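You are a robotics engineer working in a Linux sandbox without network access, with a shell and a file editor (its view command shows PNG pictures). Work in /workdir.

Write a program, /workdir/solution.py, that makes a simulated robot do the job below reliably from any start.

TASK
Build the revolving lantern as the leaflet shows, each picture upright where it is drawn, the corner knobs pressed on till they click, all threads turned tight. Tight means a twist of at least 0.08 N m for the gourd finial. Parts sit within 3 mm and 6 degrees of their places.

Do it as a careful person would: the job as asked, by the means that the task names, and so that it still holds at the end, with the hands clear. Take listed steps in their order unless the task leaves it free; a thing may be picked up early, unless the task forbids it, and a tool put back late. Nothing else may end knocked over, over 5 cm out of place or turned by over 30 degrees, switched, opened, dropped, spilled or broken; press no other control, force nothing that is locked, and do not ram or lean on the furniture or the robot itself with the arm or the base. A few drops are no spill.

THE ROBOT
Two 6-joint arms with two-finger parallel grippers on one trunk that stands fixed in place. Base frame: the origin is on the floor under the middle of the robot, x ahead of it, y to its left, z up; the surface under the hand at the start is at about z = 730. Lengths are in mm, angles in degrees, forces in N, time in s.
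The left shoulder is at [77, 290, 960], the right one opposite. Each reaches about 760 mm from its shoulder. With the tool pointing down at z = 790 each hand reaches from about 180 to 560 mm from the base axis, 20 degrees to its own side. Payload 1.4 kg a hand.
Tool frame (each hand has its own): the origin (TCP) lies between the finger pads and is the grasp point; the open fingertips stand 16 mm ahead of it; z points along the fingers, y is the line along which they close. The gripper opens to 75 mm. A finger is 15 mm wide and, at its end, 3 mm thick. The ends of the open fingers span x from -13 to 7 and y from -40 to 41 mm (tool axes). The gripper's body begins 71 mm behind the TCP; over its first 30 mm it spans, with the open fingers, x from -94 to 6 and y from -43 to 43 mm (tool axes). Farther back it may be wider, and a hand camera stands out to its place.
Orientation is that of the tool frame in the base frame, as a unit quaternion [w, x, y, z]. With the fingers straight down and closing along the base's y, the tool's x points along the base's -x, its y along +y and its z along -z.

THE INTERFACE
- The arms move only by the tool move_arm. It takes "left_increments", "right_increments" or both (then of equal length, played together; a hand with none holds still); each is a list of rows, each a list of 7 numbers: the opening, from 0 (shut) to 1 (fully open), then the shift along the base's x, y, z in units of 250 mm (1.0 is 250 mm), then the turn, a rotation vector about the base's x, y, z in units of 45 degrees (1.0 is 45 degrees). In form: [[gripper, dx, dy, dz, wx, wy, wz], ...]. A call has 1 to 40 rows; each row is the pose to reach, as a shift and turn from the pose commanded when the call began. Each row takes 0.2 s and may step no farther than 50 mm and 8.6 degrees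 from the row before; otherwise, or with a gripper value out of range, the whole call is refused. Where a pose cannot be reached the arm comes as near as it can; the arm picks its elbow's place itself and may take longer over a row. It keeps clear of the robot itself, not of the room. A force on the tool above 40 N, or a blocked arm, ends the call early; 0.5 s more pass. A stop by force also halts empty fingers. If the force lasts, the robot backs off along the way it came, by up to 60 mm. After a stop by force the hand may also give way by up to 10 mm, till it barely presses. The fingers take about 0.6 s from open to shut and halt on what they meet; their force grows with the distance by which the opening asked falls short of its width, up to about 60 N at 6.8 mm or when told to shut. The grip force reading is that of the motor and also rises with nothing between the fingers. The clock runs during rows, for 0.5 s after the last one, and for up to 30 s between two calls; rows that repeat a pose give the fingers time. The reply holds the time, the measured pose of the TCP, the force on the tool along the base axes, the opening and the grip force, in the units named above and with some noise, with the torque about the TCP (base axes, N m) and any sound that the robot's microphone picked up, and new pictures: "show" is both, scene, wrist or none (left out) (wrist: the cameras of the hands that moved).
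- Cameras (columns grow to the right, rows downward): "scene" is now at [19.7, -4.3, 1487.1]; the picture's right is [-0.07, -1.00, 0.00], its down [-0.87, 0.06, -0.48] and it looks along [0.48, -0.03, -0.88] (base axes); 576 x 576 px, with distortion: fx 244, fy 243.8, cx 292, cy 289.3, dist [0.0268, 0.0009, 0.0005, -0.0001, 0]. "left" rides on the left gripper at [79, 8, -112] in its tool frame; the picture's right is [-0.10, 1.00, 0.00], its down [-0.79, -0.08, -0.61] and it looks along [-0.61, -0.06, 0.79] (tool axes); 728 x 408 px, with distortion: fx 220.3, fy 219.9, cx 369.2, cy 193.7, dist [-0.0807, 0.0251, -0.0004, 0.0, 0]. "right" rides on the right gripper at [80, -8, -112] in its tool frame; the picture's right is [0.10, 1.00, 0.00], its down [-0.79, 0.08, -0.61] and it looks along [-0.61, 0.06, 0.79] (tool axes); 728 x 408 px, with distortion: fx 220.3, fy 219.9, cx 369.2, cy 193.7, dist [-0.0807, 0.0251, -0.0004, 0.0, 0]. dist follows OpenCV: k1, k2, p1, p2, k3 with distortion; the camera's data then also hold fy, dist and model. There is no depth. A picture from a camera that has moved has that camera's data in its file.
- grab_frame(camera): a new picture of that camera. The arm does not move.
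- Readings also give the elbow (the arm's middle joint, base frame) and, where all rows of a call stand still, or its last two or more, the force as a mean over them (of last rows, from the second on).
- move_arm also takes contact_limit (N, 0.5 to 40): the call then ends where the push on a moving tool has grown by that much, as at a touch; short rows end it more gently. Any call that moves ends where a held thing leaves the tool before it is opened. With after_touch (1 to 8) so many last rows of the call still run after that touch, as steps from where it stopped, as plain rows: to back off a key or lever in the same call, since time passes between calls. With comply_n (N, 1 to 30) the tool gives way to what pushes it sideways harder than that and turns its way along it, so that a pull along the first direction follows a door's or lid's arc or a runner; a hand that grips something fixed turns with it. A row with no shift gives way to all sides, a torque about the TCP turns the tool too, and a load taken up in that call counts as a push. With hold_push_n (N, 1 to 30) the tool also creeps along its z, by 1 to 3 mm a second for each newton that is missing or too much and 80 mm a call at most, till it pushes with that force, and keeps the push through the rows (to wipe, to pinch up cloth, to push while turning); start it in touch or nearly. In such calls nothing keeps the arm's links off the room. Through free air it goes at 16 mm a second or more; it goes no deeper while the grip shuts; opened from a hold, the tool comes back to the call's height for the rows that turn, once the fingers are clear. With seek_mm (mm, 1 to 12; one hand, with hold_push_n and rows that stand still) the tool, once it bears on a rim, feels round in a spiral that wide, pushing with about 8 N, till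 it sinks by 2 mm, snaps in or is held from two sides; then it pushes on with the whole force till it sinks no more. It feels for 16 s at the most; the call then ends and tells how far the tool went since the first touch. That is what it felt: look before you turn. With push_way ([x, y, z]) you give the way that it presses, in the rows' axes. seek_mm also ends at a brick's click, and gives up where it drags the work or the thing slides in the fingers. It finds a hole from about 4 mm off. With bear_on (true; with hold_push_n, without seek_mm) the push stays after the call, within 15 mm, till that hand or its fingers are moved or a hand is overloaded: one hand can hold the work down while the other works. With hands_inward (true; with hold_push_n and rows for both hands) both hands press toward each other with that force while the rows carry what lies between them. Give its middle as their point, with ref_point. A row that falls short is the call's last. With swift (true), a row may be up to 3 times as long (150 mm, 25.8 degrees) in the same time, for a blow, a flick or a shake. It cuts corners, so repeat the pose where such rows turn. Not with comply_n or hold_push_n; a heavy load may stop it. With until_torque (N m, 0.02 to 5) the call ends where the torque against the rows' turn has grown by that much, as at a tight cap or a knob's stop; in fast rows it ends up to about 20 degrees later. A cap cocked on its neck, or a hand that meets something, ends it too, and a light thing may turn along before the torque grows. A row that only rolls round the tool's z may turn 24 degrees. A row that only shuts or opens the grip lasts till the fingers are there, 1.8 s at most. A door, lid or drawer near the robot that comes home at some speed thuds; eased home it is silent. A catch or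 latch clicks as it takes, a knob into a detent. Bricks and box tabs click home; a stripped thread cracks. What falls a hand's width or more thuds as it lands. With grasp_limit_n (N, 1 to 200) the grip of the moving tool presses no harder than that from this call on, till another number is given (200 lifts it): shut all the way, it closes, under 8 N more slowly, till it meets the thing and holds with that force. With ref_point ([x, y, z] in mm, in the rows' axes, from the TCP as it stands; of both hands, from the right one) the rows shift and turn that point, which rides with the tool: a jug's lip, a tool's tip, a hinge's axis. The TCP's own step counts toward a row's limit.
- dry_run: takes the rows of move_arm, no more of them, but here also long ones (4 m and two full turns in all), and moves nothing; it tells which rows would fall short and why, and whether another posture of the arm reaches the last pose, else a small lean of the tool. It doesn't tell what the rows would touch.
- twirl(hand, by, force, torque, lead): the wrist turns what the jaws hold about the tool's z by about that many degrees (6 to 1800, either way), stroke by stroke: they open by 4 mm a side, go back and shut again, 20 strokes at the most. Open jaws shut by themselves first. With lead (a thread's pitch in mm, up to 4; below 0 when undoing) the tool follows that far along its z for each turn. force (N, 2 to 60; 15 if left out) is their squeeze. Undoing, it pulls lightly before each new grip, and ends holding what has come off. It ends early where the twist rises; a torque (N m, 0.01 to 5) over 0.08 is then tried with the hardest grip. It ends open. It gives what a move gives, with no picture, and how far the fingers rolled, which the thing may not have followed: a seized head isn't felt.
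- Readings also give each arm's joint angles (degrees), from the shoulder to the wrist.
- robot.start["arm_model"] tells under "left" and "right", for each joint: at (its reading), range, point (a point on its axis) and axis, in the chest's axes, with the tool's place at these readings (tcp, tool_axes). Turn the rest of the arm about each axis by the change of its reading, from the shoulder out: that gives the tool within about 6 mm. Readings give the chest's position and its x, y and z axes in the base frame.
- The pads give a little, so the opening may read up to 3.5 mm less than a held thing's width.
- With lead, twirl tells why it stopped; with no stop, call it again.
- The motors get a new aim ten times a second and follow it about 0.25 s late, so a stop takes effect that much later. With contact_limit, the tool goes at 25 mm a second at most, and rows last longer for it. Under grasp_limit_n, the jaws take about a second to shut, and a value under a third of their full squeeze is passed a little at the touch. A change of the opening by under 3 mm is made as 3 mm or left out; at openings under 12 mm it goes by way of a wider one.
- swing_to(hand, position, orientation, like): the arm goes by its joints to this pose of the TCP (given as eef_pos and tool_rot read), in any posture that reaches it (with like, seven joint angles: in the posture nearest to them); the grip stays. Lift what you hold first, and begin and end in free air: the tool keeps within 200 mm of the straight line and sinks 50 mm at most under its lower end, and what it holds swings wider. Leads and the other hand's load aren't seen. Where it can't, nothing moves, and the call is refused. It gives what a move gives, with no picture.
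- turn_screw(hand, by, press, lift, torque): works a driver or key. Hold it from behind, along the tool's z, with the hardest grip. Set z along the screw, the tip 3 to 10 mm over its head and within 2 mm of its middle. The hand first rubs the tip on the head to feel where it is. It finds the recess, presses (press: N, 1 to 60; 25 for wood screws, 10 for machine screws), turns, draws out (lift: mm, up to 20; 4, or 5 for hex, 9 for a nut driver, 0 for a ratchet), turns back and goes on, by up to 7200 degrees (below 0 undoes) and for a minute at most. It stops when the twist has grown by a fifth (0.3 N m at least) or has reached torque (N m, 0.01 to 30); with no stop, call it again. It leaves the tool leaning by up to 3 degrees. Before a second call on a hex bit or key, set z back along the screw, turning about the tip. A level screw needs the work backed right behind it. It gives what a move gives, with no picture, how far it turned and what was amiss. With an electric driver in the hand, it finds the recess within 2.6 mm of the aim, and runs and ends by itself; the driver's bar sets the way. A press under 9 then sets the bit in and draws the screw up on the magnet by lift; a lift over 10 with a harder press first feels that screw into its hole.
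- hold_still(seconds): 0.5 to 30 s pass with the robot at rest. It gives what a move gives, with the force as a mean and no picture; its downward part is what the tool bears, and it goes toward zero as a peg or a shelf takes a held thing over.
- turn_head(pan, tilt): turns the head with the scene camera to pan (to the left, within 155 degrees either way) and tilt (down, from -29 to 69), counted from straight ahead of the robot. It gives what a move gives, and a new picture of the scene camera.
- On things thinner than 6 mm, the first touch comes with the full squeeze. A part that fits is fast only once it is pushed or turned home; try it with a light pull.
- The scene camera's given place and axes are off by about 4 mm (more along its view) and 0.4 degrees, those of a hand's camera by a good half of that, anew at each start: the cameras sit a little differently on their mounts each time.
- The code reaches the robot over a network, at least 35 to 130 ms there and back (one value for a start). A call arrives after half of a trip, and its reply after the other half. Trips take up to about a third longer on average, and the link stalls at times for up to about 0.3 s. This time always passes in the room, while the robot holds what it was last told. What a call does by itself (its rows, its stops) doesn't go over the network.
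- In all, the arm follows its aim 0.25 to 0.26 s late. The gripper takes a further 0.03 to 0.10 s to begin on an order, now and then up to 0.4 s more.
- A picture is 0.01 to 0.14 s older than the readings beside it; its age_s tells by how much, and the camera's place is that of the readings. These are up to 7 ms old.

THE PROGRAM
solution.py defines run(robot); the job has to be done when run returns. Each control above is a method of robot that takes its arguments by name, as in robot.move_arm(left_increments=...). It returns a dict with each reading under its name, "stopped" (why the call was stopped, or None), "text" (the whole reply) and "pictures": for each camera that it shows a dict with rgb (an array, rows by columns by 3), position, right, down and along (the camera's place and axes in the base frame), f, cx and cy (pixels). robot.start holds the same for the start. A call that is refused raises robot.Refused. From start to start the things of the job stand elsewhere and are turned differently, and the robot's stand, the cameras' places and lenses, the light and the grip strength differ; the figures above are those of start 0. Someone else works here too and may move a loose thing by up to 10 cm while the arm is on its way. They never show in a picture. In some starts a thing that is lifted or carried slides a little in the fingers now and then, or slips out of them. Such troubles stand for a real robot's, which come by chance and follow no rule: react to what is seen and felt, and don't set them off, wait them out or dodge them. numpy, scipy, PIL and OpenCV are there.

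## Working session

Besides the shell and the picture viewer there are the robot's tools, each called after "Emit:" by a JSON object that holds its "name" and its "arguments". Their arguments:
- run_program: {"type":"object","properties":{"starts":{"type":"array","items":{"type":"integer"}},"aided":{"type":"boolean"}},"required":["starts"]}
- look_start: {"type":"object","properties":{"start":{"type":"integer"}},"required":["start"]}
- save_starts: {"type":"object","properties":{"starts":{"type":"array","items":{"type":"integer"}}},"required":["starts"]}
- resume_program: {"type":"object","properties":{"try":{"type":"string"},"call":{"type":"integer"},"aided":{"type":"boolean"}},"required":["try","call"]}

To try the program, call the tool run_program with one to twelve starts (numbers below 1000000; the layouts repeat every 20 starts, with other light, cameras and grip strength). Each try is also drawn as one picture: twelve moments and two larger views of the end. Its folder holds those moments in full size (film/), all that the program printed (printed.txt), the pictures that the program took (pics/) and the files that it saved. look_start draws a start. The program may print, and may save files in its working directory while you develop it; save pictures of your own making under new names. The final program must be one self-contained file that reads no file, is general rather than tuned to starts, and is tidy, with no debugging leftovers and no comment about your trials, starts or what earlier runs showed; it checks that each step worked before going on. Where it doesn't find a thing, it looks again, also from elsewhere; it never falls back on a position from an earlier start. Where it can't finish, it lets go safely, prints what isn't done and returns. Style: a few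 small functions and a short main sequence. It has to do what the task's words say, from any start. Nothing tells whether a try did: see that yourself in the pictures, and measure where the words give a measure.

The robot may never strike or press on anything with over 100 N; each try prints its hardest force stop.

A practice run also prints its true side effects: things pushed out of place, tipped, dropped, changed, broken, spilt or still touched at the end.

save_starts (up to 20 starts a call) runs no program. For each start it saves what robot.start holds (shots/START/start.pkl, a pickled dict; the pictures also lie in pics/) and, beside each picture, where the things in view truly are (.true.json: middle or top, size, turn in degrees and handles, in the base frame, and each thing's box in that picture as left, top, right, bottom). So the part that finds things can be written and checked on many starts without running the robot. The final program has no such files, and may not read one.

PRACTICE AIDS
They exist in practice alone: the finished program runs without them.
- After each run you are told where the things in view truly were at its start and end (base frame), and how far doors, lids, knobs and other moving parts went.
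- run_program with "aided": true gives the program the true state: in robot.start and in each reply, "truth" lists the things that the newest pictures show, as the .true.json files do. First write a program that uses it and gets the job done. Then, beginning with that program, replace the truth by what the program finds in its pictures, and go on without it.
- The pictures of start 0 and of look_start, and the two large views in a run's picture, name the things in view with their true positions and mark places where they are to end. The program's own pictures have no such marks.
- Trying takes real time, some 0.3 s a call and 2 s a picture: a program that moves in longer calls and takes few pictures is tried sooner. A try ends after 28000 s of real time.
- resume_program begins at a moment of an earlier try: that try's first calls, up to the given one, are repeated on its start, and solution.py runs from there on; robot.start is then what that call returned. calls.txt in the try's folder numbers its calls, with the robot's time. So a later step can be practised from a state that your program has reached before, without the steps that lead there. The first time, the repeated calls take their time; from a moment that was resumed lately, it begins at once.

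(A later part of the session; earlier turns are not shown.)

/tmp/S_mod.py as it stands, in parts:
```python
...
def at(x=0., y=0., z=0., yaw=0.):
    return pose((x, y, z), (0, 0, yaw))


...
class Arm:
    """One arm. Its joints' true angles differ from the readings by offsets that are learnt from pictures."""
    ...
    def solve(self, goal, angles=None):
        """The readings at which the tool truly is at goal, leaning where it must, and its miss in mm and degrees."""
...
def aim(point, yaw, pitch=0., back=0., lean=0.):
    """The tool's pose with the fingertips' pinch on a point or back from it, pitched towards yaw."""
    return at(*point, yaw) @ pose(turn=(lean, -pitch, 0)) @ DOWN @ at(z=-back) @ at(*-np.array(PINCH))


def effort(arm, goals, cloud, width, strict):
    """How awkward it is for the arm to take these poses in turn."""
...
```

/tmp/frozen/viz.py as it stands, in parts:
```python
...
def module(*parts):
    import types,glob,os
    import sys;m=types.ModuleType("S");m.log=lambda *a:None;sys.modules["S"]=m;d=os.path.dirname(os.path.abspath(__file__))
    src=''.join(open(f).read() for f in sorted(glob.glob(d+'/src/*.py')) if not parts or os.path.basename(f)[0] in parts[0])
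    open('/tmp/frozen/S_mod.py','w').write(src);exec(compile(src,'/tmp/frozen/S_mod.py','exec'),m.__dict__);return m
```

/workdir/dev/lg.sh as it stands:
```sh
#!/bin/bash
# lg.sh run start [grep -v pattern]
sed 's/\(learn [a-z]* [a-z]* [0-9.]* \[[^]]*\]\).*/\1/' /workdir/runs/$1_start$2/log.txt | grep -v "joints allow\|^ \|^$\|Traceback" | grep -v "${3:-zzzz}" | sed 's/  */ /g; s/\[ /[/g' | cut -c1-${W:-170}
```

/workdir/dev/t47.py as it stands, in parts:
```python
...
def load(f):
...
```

```bash
cd /workdir/dev; W=200 ./lg.sh 038 6 "stops so far: .$" | awk -F'[[|]' '$2>=629 && $2<700' | head -90; cat t52.py
```

```text
[629|1277] ===== knob
[631|1277] plan 73 pitch 40 [-4.25 0. 20.18] yaws -87 -90 [23.27 27.06 132.69 -0.07 55.23 -58.07]
[631|1277] swing left 11 13 959 30
[633|1287] locate 0.89 [-6.08 2.25 -0.41 -0. -0.01 0. ]
[634|1290] stoop [3.44 4.35 1.29 -9.57 1.69 5.07] [0.22 -0.16 0.17 -0.1 0.22 0.12] [0.37 1.08 0.42 -0.7 0.63 0.66] [19.62 23.65 133.04 5.48 53.95 -62.11]
[634|1290] settle [0.78 0.41 -0.08]
[635|1290] locate 0.83 [1.02 0.29 -0.17 0.01 0. -0. ]
[636|1294] stoop [3.45 4.48 1.17 -9.85 2.02 4.88] [0.23 -0.03 0.03 -0.16 0.19 -0.08] [0.45 1.03 0.48 -0.74 0.71 0.7 ] [22.29 27.39 132.54 0.64 54.91 -59.28]
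[636|1294] settle [-0.09 0.87 -0.03]
[637|1296] TEXT move_arm stops so far: 1, the hardest at 40 N | stopped in row 5 (left hand): the force on the tool passed its limit at 40 N (the readings are from after the stop); the commanded pose 
[637|1296] TROUBLE left arm stopped: stopped in row 5 (left hand): the force on the tool passed its limit at 40 N (the readings are from after the stop); the commanded pose is now the measured one
[638|1297] TEXT swing_to stops so far: 1, the hardest at 40 N
[639|1299] TEXT move_arm stops so far: 1, the hardest at 40 N
[640|1302] TEXT move_arm stops so far: 1, the hardest at 40 N
[640|1302] swing right 22 71 0 13
[641|1303] TEXT swing_to stops so far: 1, the hardest at 40 N
[642|1306] TEXT move_arm stops so far: 1, the hardest at 40 N
[642|1306] swing left 22 35 0 19
[643|1312] TEXT move_arm stops so far: 1, the hardest at 40 N
[645|1312] swing left 22 96 0 16
[646|1316] TEXT move_arm stops so far: 1, the hardest at 40 N
[648|1316] swing left 22 110 0 7
[649|1319] TEXT move_arm stops so far: 1, the hardest at 40 N
[651|1319] swing left 22 112 0 7
[652|1322] TEXT move_arm stops so far: 1, the hardest at 40 N
[654|1322] swing left 22 75 0 7
[655|1325] TEXT move_arm stops so far: 1, the hardest at 40 N
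[656|1325] swing left 22 74 0 11
[657|1328] TEXT move_arm stops so far: 1, the hardest at 40 N
[658|1328] swing right 22 91 0 8
[659|1331] TEXT move_arm stops so far: 1, the hardest at 40 N
[661|1331] swing right 22 96 0 7
[662|1334] TEXT move_arm stops so far: 1, the hardest at 40 N
[664|1334] swing right 22 165 0 7
[665|1337] TEXT move_arm stops so far: 1, the hardest at 40 N
[667|1337] swing right 22 151 0 8
[668|1340] TEXT move_arm stops so far: 1, the hardest at 40 N
[669|1340] identified 2 of 3 missing ['finial']
[669|1340] swing right 22 99 0 6
[670|1342] TEXT move_arm stops so far: 1, the hardest at 40 N
[672|1342] plan 73 pitch 40 [-4.25 0. 20.18] yaws -94 -90 [24.94 32.13 123.61 7.8 53.52 -64.29]
[672|1342] swing left 22 37 0 20
[673|1349] TEXT move_arm stops so far: 1, the hardest at 40 N
[674|1349] locate 0.35 [-4.04 -2.83 -0.13 -0.01 0. -0. ]
[674|1349] TROUBLE the knob is not where it was
[675|1351] TEXT move_arm stops so far: 1, the hardest at 40 N
[676|1354] TEXT move_arm stops so far: 1, the hardest at 40 N
[676|1354] swing left 22 84 0 20
[677|1360] TEXT move_arm stops so far: 1, the hardest at 40 N
[679|1360] swing left 22 102 0 17
[680|1364] TEXT move_arm stops so far: 1, the hardest at 40 N
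[682|1364] swing left 22 96 0 8
[683|1367] TEXT move_arm stops so far: 1, the hardest at 40 N
[685|1367] swing left 22 99 0 7
[686|1370] TEXT move_arm stops so far: 1, the hardest at 40 N
[688|1370] swing left 22 98 0 8
[689|1373] TEXT move_arm stops so far: 1, the hardest at 40 N
[690|1373] swing left 22 97 0 12
[691|1377] TEXT move_arm stops so far: 1, the hardest at 40 N
[692|1377] swing right 22 100 0 9
[693|1380] TEXT move_arm stops so far: 1, the hardest at 40 N
[695|1380] swing right 22 112 0 8
[696|1383] TEXT move_arm stops so far: 1, the hardest at 40 N
[698|1383] swing right 22 166 0 7
[699|1386] TEXT move_arm stops so far: 1, the hardest at 40 N
"""z error at picks: refit spot fits with free z"""
import sys,re,numpy as np,viz,fits
S=viz.module('abcdefgh');run=sys.argv[1]
for s in sys.argv[2].split(','):
    F=fits.load(S,f'{run}_start{s}');log=open(f'/workdir/runs/{run}_start{s}/log.txt').read().split('\n');out=[];name=None;calls=[]
    for l in log:
        m=re.match(r'\[(\d+)\|\d+\] (\S+) ?(\S*)',l)
        if not m: continue
        if m[2]=='=====': name=m[3]
        if m[2]=='plan': calls=[]
        if m[2]=='locate': calls.append(int(m[1]))
        if m[2]=='gripped':
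            r=[]
            for c in calls[-2:]:
                f=[f for f in F if f['call']==c][0];P=fits.pic(S,f);sh=fits.shape_of(S,f)
                x,cov,share=S.find(P,sh,lambda x:f['post']@S.pose(x[:3],x[3:]),np.diag(np.square([5,5,5,.3,.3,.3])),fits.covers(S,f))
                z0=(S.inv(f['prior'])@f['post'])[2,3]
                r.append(f'{x[2]:+.1f}' if cov[2,2]<9 else '?')
            out.append(f"{name[:4]} {','.join(r)}")
    print(s,' | '.join(out),flush=True)
```

```bash
cd /workdir/dev; python3 t52.py 038 0,2,4,5,6,9,13,17 2>&1 | tail -40
```

```text
0 cand -1.8,-1.6 | cand -1.7,-2.9 | spin ?,-3.7 | drum -1.5,+0.1 | whee -3.1,-0.5 | post +0.1,-0.3 | post +0.1,-3.4 | post +0.4,-4.2 | post +1.0,-0.3 | moon +0.6,? | carp +0.2,-3.7 | star +0.0,-2.3 | lotu -0.2,-1.9 | roof -0.0,+0.0 | knob ?,+0.7 | knob +1.5,+0.9 | knob +0.7,+0.6 | knob +0.3,+0.1 | fini -2.4,-1.7
2 cand +2.9,-5.7 | cand +0.6,-5.3 | cand +2.0,-5.3 | spin ?,-2.1 | drum -1.6,+0.2 | whee -3.6,-0.9 | post +3.2,+0.4 | post -0.1,+0.9 | post ?,-3.0 | post -0.2,-0.8 | moon +0.0,+1.3 | carp -2.0,? | star -1.2,+6.2 | lotu -0.3,+3.3 | roof -0.0,+0.0 | knob ?,+0.7 | knob -0.3,-0.1 | knob -0.2,+0.9 | knob -0.2,-0.3 | fini ?,-1.1
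4 cand +3.8,-6.0 | cand +3.0,-4.6 | spin ?,-1.8 | drum -0.6,+0.2 | whee -3.0,-0.4 | post +3.9,+1.5 | post +0.1,-0.9 | post +5.2,+1.0 | post +0.1,+0.1 | moon +0.5,+12.2 | carp -0.4,+0.6 | star -2.2,+10.6 | lotu -0.5,-0.1
5 cand +3.6,-5.1 | cand +2.2,-5.0 | spin ?,-2.7 | drum -0.4,+0.4 | whee -3.2,-0.7 | post -8.7,-8.0 | post -4.4,-3.9 | post +7.1,+6.1 | post -0.6,-6.1 | moon -1.8,-4.4 | carp -0.7,+1.1 | carp -2.3,+7.1 | star +0.0,-0.5 | lotu -0.0,-0.1 | roof +0.1,+0.0 | knob ?,-0.5 | knob -0.8,+0.9 | knob -0.7,+0.6 | knob -0.8,-1.5 | fini +1.2,+3.9
6 cand +0.1,-1.0 | cand +4.4,+2.4 | spin ?,-3.1 | drum -1.4,-0.1 | whee -3.6,-0.3 | post -0.9,-0.2 | post +0.1,-0.1 | post +0.4,-1.0 | post -0.6,-0.7 | moon -1.3,? | carp -1.3,? | star -0.8,+0.5 | lotu -1.8,+2.0 | roof +0.1,+0.0 | knob ?,-0.6 | knob -1.3,-1.0 | knob -1.8,-2.3
9 cand +2.1,-6.1 | cand +1.5,-6.3 | spin ?,-2.6 | drum -1.6,+0.3 | whee -3.7,-0.9 | post -1.4,-1.7 | post +1.4,-0.7 | post +5.4,-0.3 | post -0.0,+0.8 | moon -0.8,+0.6 | carp -2.5,-0.2 | star -0.8,+15.8 | lotu -0.0,-1.5 | roof +0.0,+0.0 | knob -0.3,+1.2 | knob +0.1,-0.0 | knob +0.6,-0.3 | knob -0.6,-0.9 | fini +0.7,+1.8
13 cand +2.1,-4.7 | cand +0.9,-4.8 | spin ?,-1.5 | drum -0.1,+0.3 | whee -2.5,+0.1 | post -3.0,-1.2 | post -0.1,-2.3 | post ?,-0.5 | post +0.0,-4.4 | moon +0.3,-3.5 | carp +0.2,+4.5 | star -0.2,-0.1 | lotu +0.2,-0.2 | roof -0.1,+0.0 | knob ?,-0.2 | knob +0.4,-0.1 | knob -0.9,+0.6 | knob -1.2,-0.9 | fini -0.5,-2.3
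17 cand -0.7,-6.1 | cand +1.4,-5.0 | spin ?,-1.7 | drum -0.7,+0.5 | whee -2.0,+0.2 | post +8.0,-0.2 | post +0.0,-2.7 | post ?,-1.0 | post +0.3,-0.1 | moon +0.4,-3.9 | carp +0.9,? | star +0.8,+8.9 | lotu +0.5,-2.7 | roof +0.0,+0.0 | knob ?,-0.2 | knob ?,-0.4 | knob ?,-0.6 | knob -0.9,-1.0 | fini +0.1,-0.2
```

```bash
cd /workdir/dev; cat t25.py | head -30; python3 t25.py 2 700 038_start6:633,635,674 ; ls /workdir/runs/038_start6/pics | sed -n '1,3p'; grep -n "^63[4-9]\|^ *63[4-9]" /workdir/runs/038_start6/calls.txt | cut -c1-400
```

```text
"""t25.py cols size run:call,call ... : both fits of a call in one picture, cropped round the part's foot"""
import viz,fits,sys,numpy as np,cv2
S=viz.module('abcdefgh');ims=[];sz=int(sys.argv[2])
for a in sys.argv[3:]:
    run,idx=a.split(':');F=fits.load(S,run)
    for i in idx.split(','):
        fs=[f for f in F if f['call']==int(i)];P=fits.pic(S,fs[0]);part=fs[0];lan=[f for f in fs if f['shape'] in('LANTERN','BASE')]
        items=[(fits.shape_of(S,f),f['post'],fits.covers(S,f) if f is part else []) for f in [part]+lan[:1]]
        im=viz.overlay(S,P,items,size=(sz,sz),text=f"{run[4:]} {i} "+' '.join(f"{f['share']:.2f}" for f in fs));ims.append(im)
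        c=P.pixels(part['post'][:3,3]);h=22;U,V=np.meshgrid(np.linspace(c[0]+h,c[0]-h,sz//2),np.linspace(c[1]+h,c[1]-h,sz//2))
        z=P.colours(np.stack([U,V],-1))[:,:,::-1].clip(0,255).astype('u1').copy()
        for (sh,fr,cov),col in zip(items,((0,255,0),(255,255,0))):
            for u in P.pixels(S.carry(fr,sh.samples(P,fr,cov,1.5)[0])):
                p=(c+h-u)/(2*h)*(sz//2-1);cv2.circle(z,(int(p[0]*16),int(p[1]*16)),14,col,-1,cv2.LINE_AA,4)
        im[-z.shape[0]:,-z.shape[1]:]=z
viz.sheet(ims,int(sys.argv[1]))
000_left.json
000_left.png
000_right.json
634:634 1290.5 s move_arm
635:635 1290.6 s grab_frame
636:636 1294.3 s move_arm
637:637 1295.9 s move_arm
638:638 1296.7 s swing_to
639:639 1298.6 s move_arm
```

View /tmp/a.png

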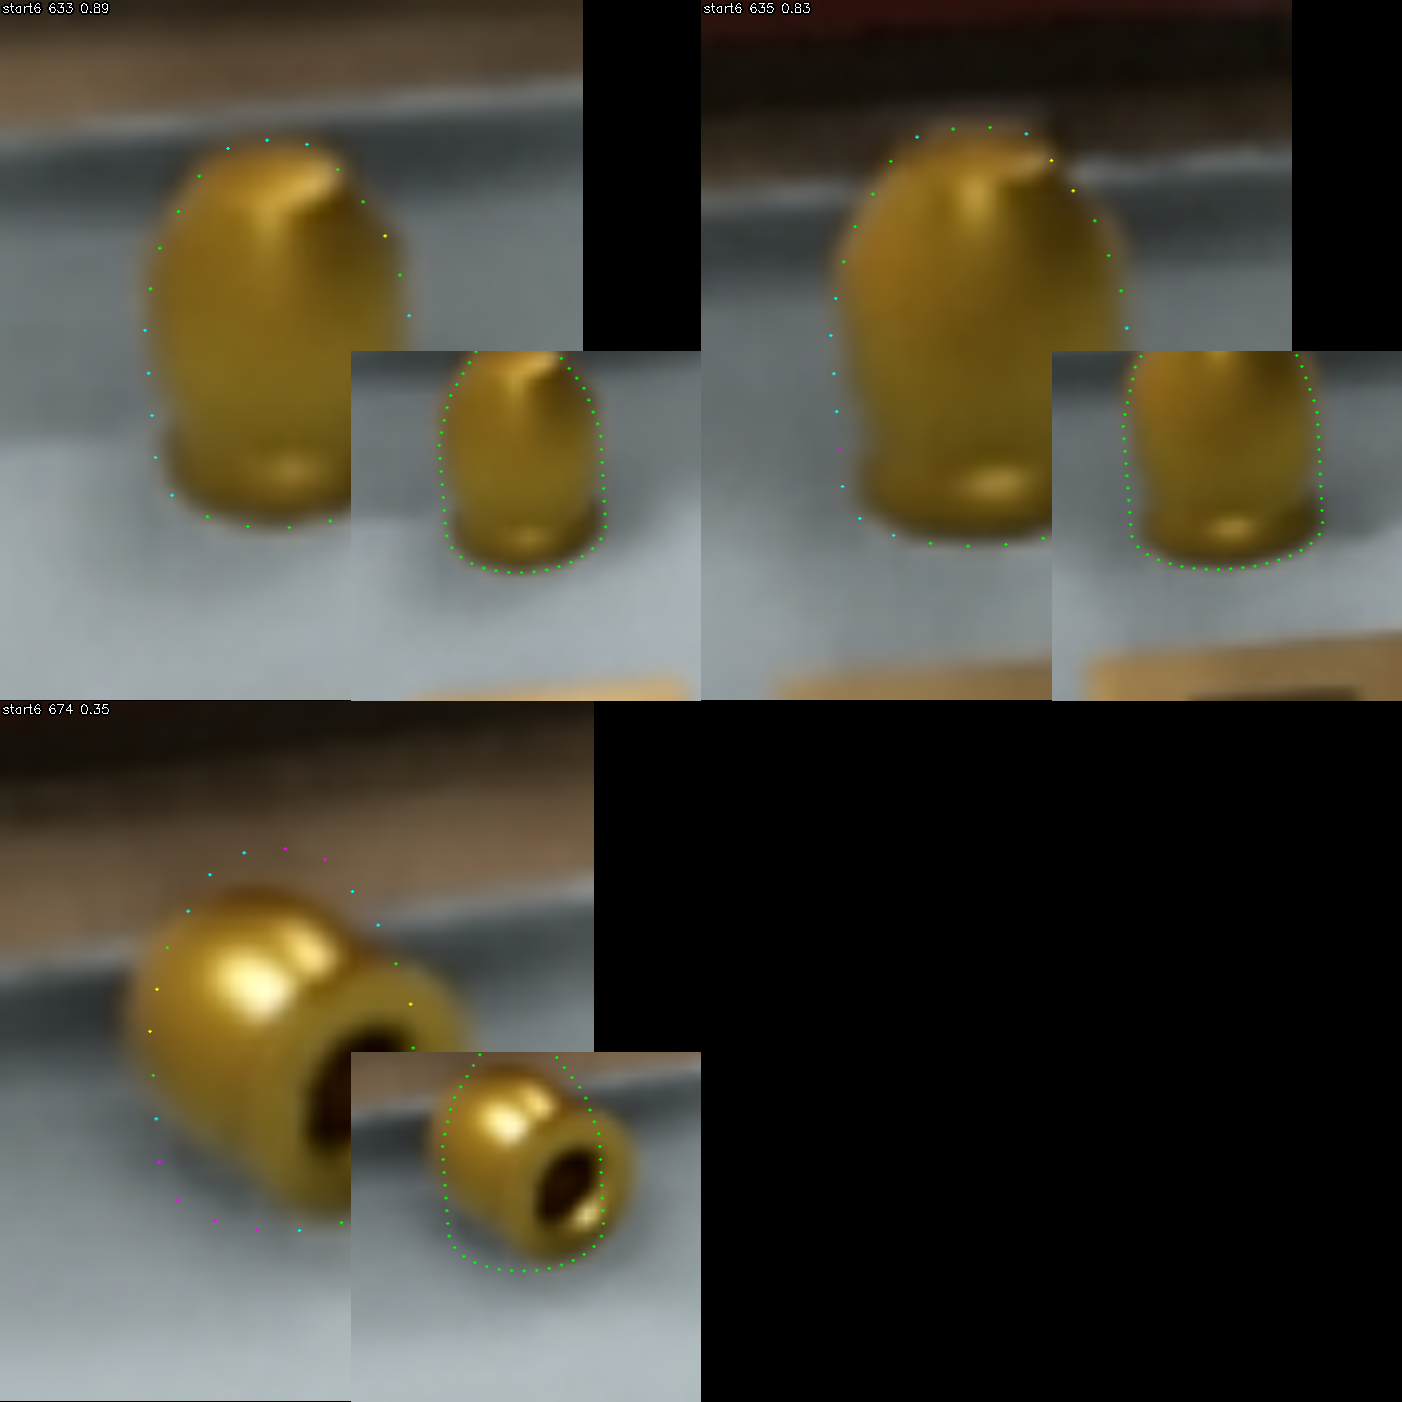

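```bash
cd /workdir/dev; for s in 0 2 4 5 6 9 13 17; do echo "== $s"; grep -A3 "===== knob\|===== post" /workdir/runs/038_start$s/log.txt | grep "plan" | sed 's/  */ /g' | cut -c1-130; done; cat t53.py
```

```text
== 0
[226|405] plan 45 pitch 40 [ -4.25 0. 131.18] yaws -90 -90 [ 0.21 -9.27 142.18 49.62 48.1 -91.13]
[261|474] plan 2 pitch 20 [ -1.2 0. 117.14] yaws 0 -90 [ 17.38 -0.52 134.89 29.05 93.97 15.41]
[292|536] plan 2 pitch 20 [ -1.2 0. 117.14] yaws 0 0 [ 13.82 13.72 118.36 30.88 92.54 11.85]
[321|594] plan 2 pitch 20 [ -1.2 0. 117.14] yaws 1 -90 [12. 27.84 98.71 36.58 92.29 10.43]
[519|1053] plan 56 pitch 0 [ 2. 0. 21.] yaws -91 60 [ 43.76 23.02 134.8 24.62 87.87 -49.03]
[551|1123] plan 78 pitch 20 [-1.2 0. 21.14] yaws -90 -60 [ 24.24 23.35 132.77 17.77 69.41 -65.46]
[582|1194] plan 73 pitch 40 [-4.25 0. 20.18] yaws 30 -90 [ 33.29 29.89 128.74 3.58 122.76 55.4 ]
[613|1262] plan 73 pitch 40 [-4.25 0. 20.18] yaws -29 -90 [ 16.44 33.91 125.44 -16.28 79.54 -11.17]
== 2
[290|523] plan 11 pitch 30 [ -2.77 0. 116.79] yaws -88 -90 [ 20.14 0.81 134.41 34.58 60.69 -66.35]
[319|577] plan 2 pitch 20 [ -1.2 0. 117.14] yaws 2 -90 [ 24.94 11.83 120.08 31.18 97.24 24.33]
[348|634] plan 2 pitch 20 [ -1.2 0. 117.14] yaws 2 0 [ 20.3 24.7 102.21 35.31 95.47 19.75]
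[377|689] plan 3 pitch 20 [ -1.2 0. 117.14] yaws 3 -90 [17.56 39.3 79.28 43.58 95.06 17.46]
[593|1190] plan 54 pitch 0 [ 2. 0. 21.] yaws -1 30 [ 35.09 34.45 113.43 32.81 88.04 32.48]
[624|1256] plan 74 pitch 40 [-4.25 0. 20.18] yaws -88 0 [ 20.83 29.73 127.77 4.84 51.92 -62.06]
[655|1323] plan 72 pitch 40 [-4.25 0. 20.18] yaws 2 -90 [ 33.05 33.71 123.44 -10.84 109.98 26.97]
[685|1386] plan 71 pitch 40 [-4.25 0. 20.18] yaws -27 -90 [ 22.26 41.22 109.65 -10.16 84.7 -5. ]
== 4
[236|420] plan 19 pitch 40 [ -4.25 0. 131.18] yaws -87 -90 [ 23.85 3.02 132.41 26.39 55.22 -54.59]
[294|522] plan 3 pitch 20 [ -1.2 0. 117.14] yaws 3 -90 [ 31.44 19.41 110.31 34.99 101.37 35. ]
[327|588] plan 3 pitch 20 [ -1.2 0. 117.14] yaws 3 -90 [26.12 31.7 91.77 40.01 99.59 29.63]
[360|656] plan 3 pitch 20 [ -1.2 0. 117.14] yaws 4 -90 [22.32 46.96 66.35 50.05 98.78 26.51]
== 5
[266|470] plan 29 pitch 40 [ -4.25 0. 116.18] yaws 0 -90 [ 18.43 4.91 136.71 2.64 102.48 10.9 ]
[302|540] plan 2 pitch 20 [ -1.2 0. 117.14] yaws 0 -90 [12.73 29.61 95.96 38.21 95.3 9.01]
[334|605] plan 2 pitch 20 [ -1.2 0. 117.14] yaws 0 0 [10.88 45.35 69.41 48.76 94.37 7.11]
[365|668] plan 5 pitch 30 [ -2.77 0. 116.79] yaws 1 0 [10.71 54.5 55.79 43.72 96.42 6.49]
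[660|1314] plan 57 pitch 0 [ 2. 0. 21.] yaws -32 60 [ 24.62 47.34 90.38 46.37 90.61 -11.57]
[695|1380] plan 71 pitch 40 [-4.25 0. 20.18] yaws -2 0 [ 23.36 36.13 120.38 -11.09 104.06 13.25]
[729|1447] plan 71 pitch 40 [-4.25 0. 20.18] yaws 0 -90 [ 20.12 45.36 101.64 -1.88 103.47 12.21]
[765|1521] plan 95 pitch 40 [-4.25 0. 20.18] yaws 1 -60 [ 17.51 57.72 76.26 10.76 101.9 10.86]
== 6
[231|411] plan 98 pitch 30 [ -2.77 0. 131.79] yaws 3 -90 [ 55.25 -20.9 148.38 36.84 115.84 53.29]
[266|474] plan 4 pitch 20 [ -1.2 0. 117.14] yaws -87 -90 [ 30.32 -1.82 134.78 35.94 74.13 -55.8 ]
[318|582] plan 3 pitch 20 [ -1.2 0. 117.14] yaws 3 0 [ 27.38 8.54 123.6 30.39 100.36 27.9 ]
[350|644] plan 3 pitch 20 [ -1.2 0. 117.14] yaws 4 -90 [ 22.55 21.6 106.89 33.68 99.35 23.57]
[568|1144] plan 204 pitch 10 [ 3.53 0. 20.52] yaws 32 -150 [ 38.18 25.42 133.81 24.44 81.27 68.64]
[600|1210] plan 75 pitch 40 [-4.25 0. 20.18] yaws -117 0 [ 27.92 25.84 132.8 20.37 50.66 -89.54]
[631|1277] plan 73 pitch 40 [-4.25 0. 20.18] yaws -87 -90 [ 23.27 27.06 132.69 -0.07 55.23 -58.07]
== 9
[248|447] plan 11 pitch 30 [ -2.77 0. 116.79] yaws 3 -90 [ 31.87 7.06 129.12 19.64 106.68 33.68]
[280|502] plan 2 pitch 20 [ -1.2 0. 117.14] yaws 3 -90 [ 23.68 23.8 103.94 34.66 98.93 28.25]
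[309|562] plan 3 pitch 20 [ -1.2 0. 117.14] yaws 3 0 [19.63 37.3 82.47 41.81 97.4 24.23]
[340|625] plan 5 pitch 30 [ -2.77 0. 116.79] yaws 4 -90 [ 18.42 44.6 72.65 34.88 100.78 21.89]
[789|1583] plan 71 pitch 20 [-1.2 0. 21.14] yaws 2 -30 [ 37.86 32.04 117.22 15.57 102.61 40.48]
[822|1656] plan 72 pitch 40 [-4.25 0. 20.18] yaws -57 0 [ 24.55 32.89 125.34 -13.41 69.91 -22.95]
[853|1722] plan 71 pitch 40 [-4.25 0. 20.18] yaws -27 -90 [ 25.26 40.21 111.81 -11.77 88.96 1.62]
[887|1795] plan 71 pitch 40 [-4.25 0. 20.18] yaws -26 -90 [21.37 50.56 90.4 -0.95 86.67 -0.87]
== 13
[240|442] plan 29 pitch 40 [ -4.25 0. 116.18] yaws 89 -90 [ 13.4 24.17 107.37 58.64 130.16 103.95]
[270|500] plan 2 pitch 20 [ -1.2 0. 117.14] yaws -1 -90 [ 0.1 23.27 105.11 31.69 90.82 -2.32]
[325|608] plan 1 pitch 20 [ -1.2 0. 117.14] yaws -1 0 [ 0.38 38.12 81.37 40.35 90.82 -2.21]
[358|674] plan 5 pitch 30 [ -2.77 0. 116.79] yaws 0 0 [ 1.13 46.03 70.7 33.46 91.45 -1.17]
[548|1122] plan 54 pitch 0 [ 2. 0. 21.] yaws -2 60 [ 10.07 39.8 104.27 36.79 91.11 5.52]
[579|1186] plan 72 pitch 40 [-4.25 0. 20.18] yaws 29 0 [ 16.47 32.18 126.24 -8.31 118.22 36.32]
[610|1252] plan 71 pitch 40 [-4.25 0. 20.18] yaws -1 -90 [ 8.92 39.24 114.34 -13.04 96.19 4.24]
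[641|1316] plan 95 pitch 40 [-4.25 0. 20.18] yaws 0 -60 [ 7.97 50.33 91.42 -1.43 95.77 4.09]
== 17
[261|457] plan 10 pitch 30 [ -2.77 0. 116.79] yaws -88 -90 [-10.44 -1.2 135.14 47.48 59.93 -99.98]
[299|538] plan 1 pitch 20 [ -1.2 0. 117.14] yaws 2 -90 [ 1.24 1.87 131.6 23.39 90.88 3.15]
[331|603] plan 2 pitch 20 [ -1.2 0. 117.14] yaws 2 0 [ 0.69 16.26 114. 26.33 90.42 2.48]
[361|664] plan 2 pitch 20 [ -1.2 0. 117.14] yaws 3 -90 [ 0.84 30.81 93.11 33.01 90.87 2.97]
[564|1140] plan 50 pitch 0 [ 2. 0. 21.] yaws -29 -60 [ 19.52 23.66 132.19 20.66 89.53 -9.89]
[595|1203] plan 55 pitch 0 [ 2. 0. 21.] yaws 2 -150 [ 10.49 32.83 115.88 28.35 89.27 12.56]
[629|1278] plan 64 pitch 0 [ 2. 0. 21.] yaws 2 30 [ 8.37 44.84 94.05 38.12 89.71 10.45]
[662|1348] plan 71 pitch 40 [-4.25 0. 20.18] yaws 3 -90 [ 10.53 34.39 123.42 -20.31 97.78 9.87]
import viz,pickle,types,numpy as np
S=viz.module('abcdefgh');np.set_printoptions(precision=0,suppress=True,linewidth=200)
st=pickle.load(open('/workdir/shots/4/start.pkl','rb'));A=S.Arm(types.SimpleNamespace(start=st),'left');print(A.limits.T)
for site in (S.at(359,-87,754),S.at(345,-72,754),S.at(345,-72,754,-10)):
  for name,seat in (('lotus',S.at(0,-60)),('star',S.at(60,0,0,-90))):
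    for along in (0,-20,-35):
        o=[]
        for pitch in (30,37,44,50,60):
            g=S.aim((along,0,113),0,pitch);a,m=A.solve(site@seat@S.at(z=156)@g);b,n=A.solve(site@seat@g,a)
            o.append(f'p{pitch} miss {m:.1f},{n:.1f} j2 {a[2]:.0f} j3 {a[3]:.0f} j4 {a[4]:.0f}')
        print(site[:2,3],name,along,' | '.join(o))
```

```bash
cd /workdir/dev; cat > t54.py <<'E'
import viz,pickle,types,numpy as np
S=viz.module('abcdefgh');np.set_printoptions(precision=0,suppress=True,linewidth=200)
st=pickle.load(open('/workdir/shots/4/start.pkl','rb'));A=S.Arm(types.SimpleNamespace(start=st),'left')
for site in (S.at(359,-87,754),S.at(350,-55,754),S.at(335,-55,754)):
  for x,y in S.CORNERS:
        o=[]
        for pitch in (0,10,20,30,40):
            best=None
            for yaw in range(0,360,30):
                g=S.aim((0,0,12),0,pitch);seat=S.at(x,y,134,yaw)
                a,m=A.solve(site@seat@S.at(z=44)@g);b,n=A.solve(site@seat@g,a)
                e=S.effort(A,[site@seat@S.at(z=r)@g for r in (44,0)],np.zeros((1,3)),30,80)
                if best is None or e<best[0]: best=e,yaw,a,m
            o.append(f'p{pitch} e{best[0]:.0f} miss {best[3]:.1f} j2 {best[2][2]:.0f}')
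        print(site[:2,3],x,y,' | '.join(o))
E
python3 t54.py; grep -h "shift\|site" /workdir/runs/038_start*/log.txt | grep shift | cut -c1-100
```

```text
[359. -87.] 60 60 p0 e311 miss 3.6 j2 45 | p10 e348 miss 3.8 j2 31 | p20 e1 miss 0.0 j2 53 | p30 e1 miss 0.0 j2 75 | p40 e1 miss 0.0 j2 92
[359. -87.] -60 60 p0 e5 miss 0.0 j2 73 | p10 e2 miss 0.0 j2 70 | p20 e0 miss 0.0 j2 86 | p30 e0 miss 0.0 j2 100 | p40 e0 miss 0.0 j2 113
[359. -87.] -60 -60 p0 e515 miss 5.3 j2 41 | p10 e943 miss 7.7 j2 25 | p20 e9 miss 0.0 j2 39 | p30 e0 miss 0.0 j2 67 | p40 e0 miss 0.0 j2 86
[359. -87.] 60 -60 p0 e2806 miss 21.7 j2 22 | p10 e2762 miss 21.4 j2 22 | p20 e1600 miss 11.4 j2 22 | p30 e167 miss 1.4 j2 22 | p40 e0 miss 0.0 j2 59
[350. -55.] 60 60 p0 e20 miss 0.1 j2 54 | p10 e10 miss 0.0 j2 42 | p20 e1 miss 0.0 j2 67 | p30 e0 miss 0.0 j2 85 | p40 e0 miss 0.0 j2 100
[350. -55.] -60 60 p0 e3 miss 0.0 j2 76 | p10 e0 miss 0.0 j2 81 | p20 e1 miss 0.0 j2 95 | p30 e1 miss 0.0 j2 108 | p40 e0 miss 0.0 j2 120
[350. -55.] -60 -60 p0 e127 miss 1.2 j2 51 | p10 e135 miss 1.2 j2 30 | p20 e0 miss 0.0 j2 59 | p30 e0 miss 0.0 j2 80 | p40 e0 miss 0.0 j2 96
[350. -55.] 60 -60 p0 e1585 miss 11.5 j2 26 | p10 e2125 miss 14.8 j2 23 | p20 e573 miss 5.1 j2 22 | p30 e2 miss 0.0 j2 47 | p40 e0 miss 0.0 j2 72
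[335. -55.] 60 60 p0 e10 miss 0.0 j2 59 | p10 e2 miss 0.0 j2 50 | p20 e1 miss 0.0 j2 71 | p30 e0 miss 0.0 j2 88 | p40 e1 miss 0.0 j2 103
[335. -55.] -60 60 p0 e2 miss 0.0 j2 69 | p10 e0 miss 0.0 j2 84 | p20 e1 miss 0.0 j2 97 | p30 e1 miss 0.0 j2 110 | p40 e0 miss 0.0 j2 122
[335. -55.] -60 -60 p0 e68 miss 0.5 j2 53 | p10 e34 miss 0.1 j2 32 | p20 e0 miss 0.0 j2 63 | p30 e0 miss 0.0 j2 82 | p40 e0 miss 0.0 j2 98
[335. -55.] 60 -60 p0 e1285 miss 9.8 j2 30 | p10 e1831 miss 12.7 j2 22 | p20 e313 miss 3.1 j2 22 | p30 e1 miss 0.0 j2 54 | p40 e0 miss 0.0 j2 76
[13|32] shift 28 pitch 15 -83 -> 0 [350. -55.]
[14|29] shift 98 pitch 30 -135 -> -81 [405. -40.]
[25|58] shift 38 pitch 0 -81 -> 0 [405. -40.]
[13|29] shift 15 pitch 0 140 -> 0 [350. -30.]
[13|32] shift 87 pitch 0 171 -> -57 [350. -55.]
[25|61] shift 13 pitch 0 -58 -> 0 [350. -55.]
[13|30] shift 9 pitch 0 88 -> 0 [350. -85.]
[13|30] shift 19 pitch 30 -24 -> 0 [400. -45.]
[11|28] shift 35 pitch 15 116 -> 0 [350. -55.]
[13|28] shift 92 pitch 15 -104 -> -63 [350. -60.]
[25|61] shift 13 pitch 0 -63 -> 0 [350. -60.]
```

```bash
cd /workdir/dev; cat cmp.py; python3 cmp.py 038 9 moon hover,END,over,entered | cut -c1-200 | head -40; python3 cmp.py 038 2 lotus hover,END,over,entered | cut -c1-200 | head -30; grep -h lookout /workdir/runs/038_start{9,2}/log.txt | sed 's/  */ /g'
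```

```text
"""cmp.py run starts kinds: estimated place (log) against the truth at hover / END"""
import sys,pickle,re,numpy as np
np.set_printoptions(precision=1,suppress=True,linewidth=200)
H={'candle':0,'spindle':0,'drum':53,'wheel':0,'post':0,'panel':0,'roof':0}
SE={'candle':[(0,33,-12),(0,-33,-12)],'spindle':[(0,0,-12)],'drum':[(0,0,34)],'wheel':[(0,0,98)],'post':[(x,y,-12) for x in(60,-60) for y in(60,-60)],'panel':[(60,0,0),(-60,0,0),(0,60,0),(0,-60,0)],'roof':[(0,0,126)]}
for s in sys.argv[2].split(','):
    T=pickle.load(open(f'/workdir/runs/{sys.argv[1]}_start{s}/truth.pkl','rb'));name=None;rows=[];shares=[]
    for l in open(f'/workdir/runs/{sys.argv[1]}_start{s}/log.txt'):
        m=re.match(r'\[(\d+)\|\d+\] (.*)',l)
        if not m: continue
        c,t=int(m[1]),m[2]
        if t.startswith('====='): name=t[6:];continue
        if t.startswith('learn'): w=t.split();shares.append(w[1][0]+w[2][1]+w[3][1:4].ljust(3,'0'))
        elif not t.startswith(('hover','END','over','entered')): shares=[] if not t.startswith('STUCK') else shares
        if not name or name.split()[-1] not in sys.argv[3].split(',') or not t.startswith(tuple((sys.argv[4] if len(sys.argv)>4 else 'hover,END').split(','))): continue
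        k=name.split()[-1];est=np.array(re.search(r'\[([^]]*)\]',t)[1].split(),float)
        B=[x for cc,_,tr in T if cc<=c for x in tr if 'base' in x['name']][-1];a=np.radians(B['yaw']-90);R=np.array([[np.cos(a),np.sin(a)],[-np.sin(a),np.cos(a)]])
        X=[(np.r_[R@np.subtract(x['centre'][:2],B['centre'][:2]),x['foot_top_z'][0]-754],x) for cc,_,tr in T if c-1<=cc<=c for x in tr if name in x['name']]
        C=[(p-q,x) for p,x in X for q in SE[k]]
        if C: e,x=min(C,key=lambda e:np.linalg.norm(e[0]-est)+(e[0][2]<1)*3);print(s,c,name[:6],t[:9].split()[0],'est',est,'true',e,'tilt',x['tilt'],'err',est-e,*shares)
        shares=[]
[104|205] lookout 0.57 8 False [-43.63 243.68 175.1 ]
[133|251] lookout 0.54 19 False [-38.84 140.49 177.04]
[162|299] lookout 0.19 15 False [ 28.9 237.58 228.99]
[195|357] lookout 0.16 11 False [-43.95 242.48 174.58]
[228|413] lookout 0.23 11 False [-37.84 238.34 175.45]
[258|467] lookout 0.12 16 False [ 24.55 -240.98 129.64]
[290|528] lookout 0.1 20 False [ 89.8 -192.27 131.16]
[318|586] lookout 0.15 47 True [ 89.93 -193.32 133.8 ]
[350|650] lookout 0.09 48 False [ -44.44 -144.37 132. ]
[379|713] lookout 0.05 47 False [ 25.63 -143.07 127.69]
[444|847] lookout 0.04 46 True [ 33.94 -143.04 131.9 ]
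[527|1007] lookout 0.07 46 False [ 90.76 -143.92 130.68]
[594|1140] lookout 0.05 46 False [ 26.94 -147.58 126.85]
[636|1234] lookout 0.02 48 True [ 19.26 -145.87 124.53]
[665|1301] lookout 0.02 42 True [ 18.47 -146.17 124.29]
[702|1383] lookout 0.06 5 False [ 28.17 -236.87 128.74]
[769|1543] lookout 0.02 30 False [ 88.37 192.95 124.07]
[799|1607] lookout 0.06 47 False [ -40.13 -143.27 133.23]
[832|1682] lookout 0.14 47 False [ 28.53 -141.98 128.71]
[863|1746] lookout 0.06 36 False [ 28.16 -190.45 173.46]
[895|1813] lookout 0.21 23 True [ 29.12 -189.96 177.01]
[936|1908] lookout 0.07 23 False [-37.99 238.29 130.94]
[104|202] lookout 0.69 6 False [-43.68 242.47 227.45]
[136|255] lookout 0.53 16 False [-44.13 146.57 169.45]
[181|328] lookout 0.53 14 False [-42.62 148. 173.88]
[211|385] lookout 0.21 17 False [ 25.42 238.8 222.85]
[241|437] lookout 0.16 10 True [ 27.86 236.89 227.75]
[270|488] lookout 0.23 10 True [ 29.98 235.92 228.71]
[300|546] lookout 0.12 18 False [ 25.45 -242.73 131.5 ]
[329|600] lookout 0.09 20 False [ 86.87 -192.97 127.78]
[358|660] lookout 0.16 48 False [ 29.11 -144.56 128.17]
[387|713] lookout 0.09 48 False [ -42.56 -144.96 130.79]
[416|775] lookout 0.06 47 False [ 88.92 -142.81 128.77]
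[452|856] lookout 0.02 48 True [ 94. -144.58 131.16]
[483|934] lookout 0.07 36 False [ 27.29 -146.04 223.92]
[517|1009] lookout 0.04 11 False [ -42.23 -239.03 127.69]
[573|1148] lookout 0.01 32 False [ 94.41 188.28 135.89]
[603|1214] lookout 0.06 47 False [ -41.5 -146.22 131.71]
[634|1283] lookout 0.15 47 False [ 25.51 -238.99 128.15]
[665|1347] lookout 0.05 36 False [ 29.59 -191.88 173.12]
[695|1410] lookout 0.2 25 False [ 29.63 -189.66 127.58]
[726|1478] lookout 0.05 28 False [ 92.48 144.55 128.82]
```

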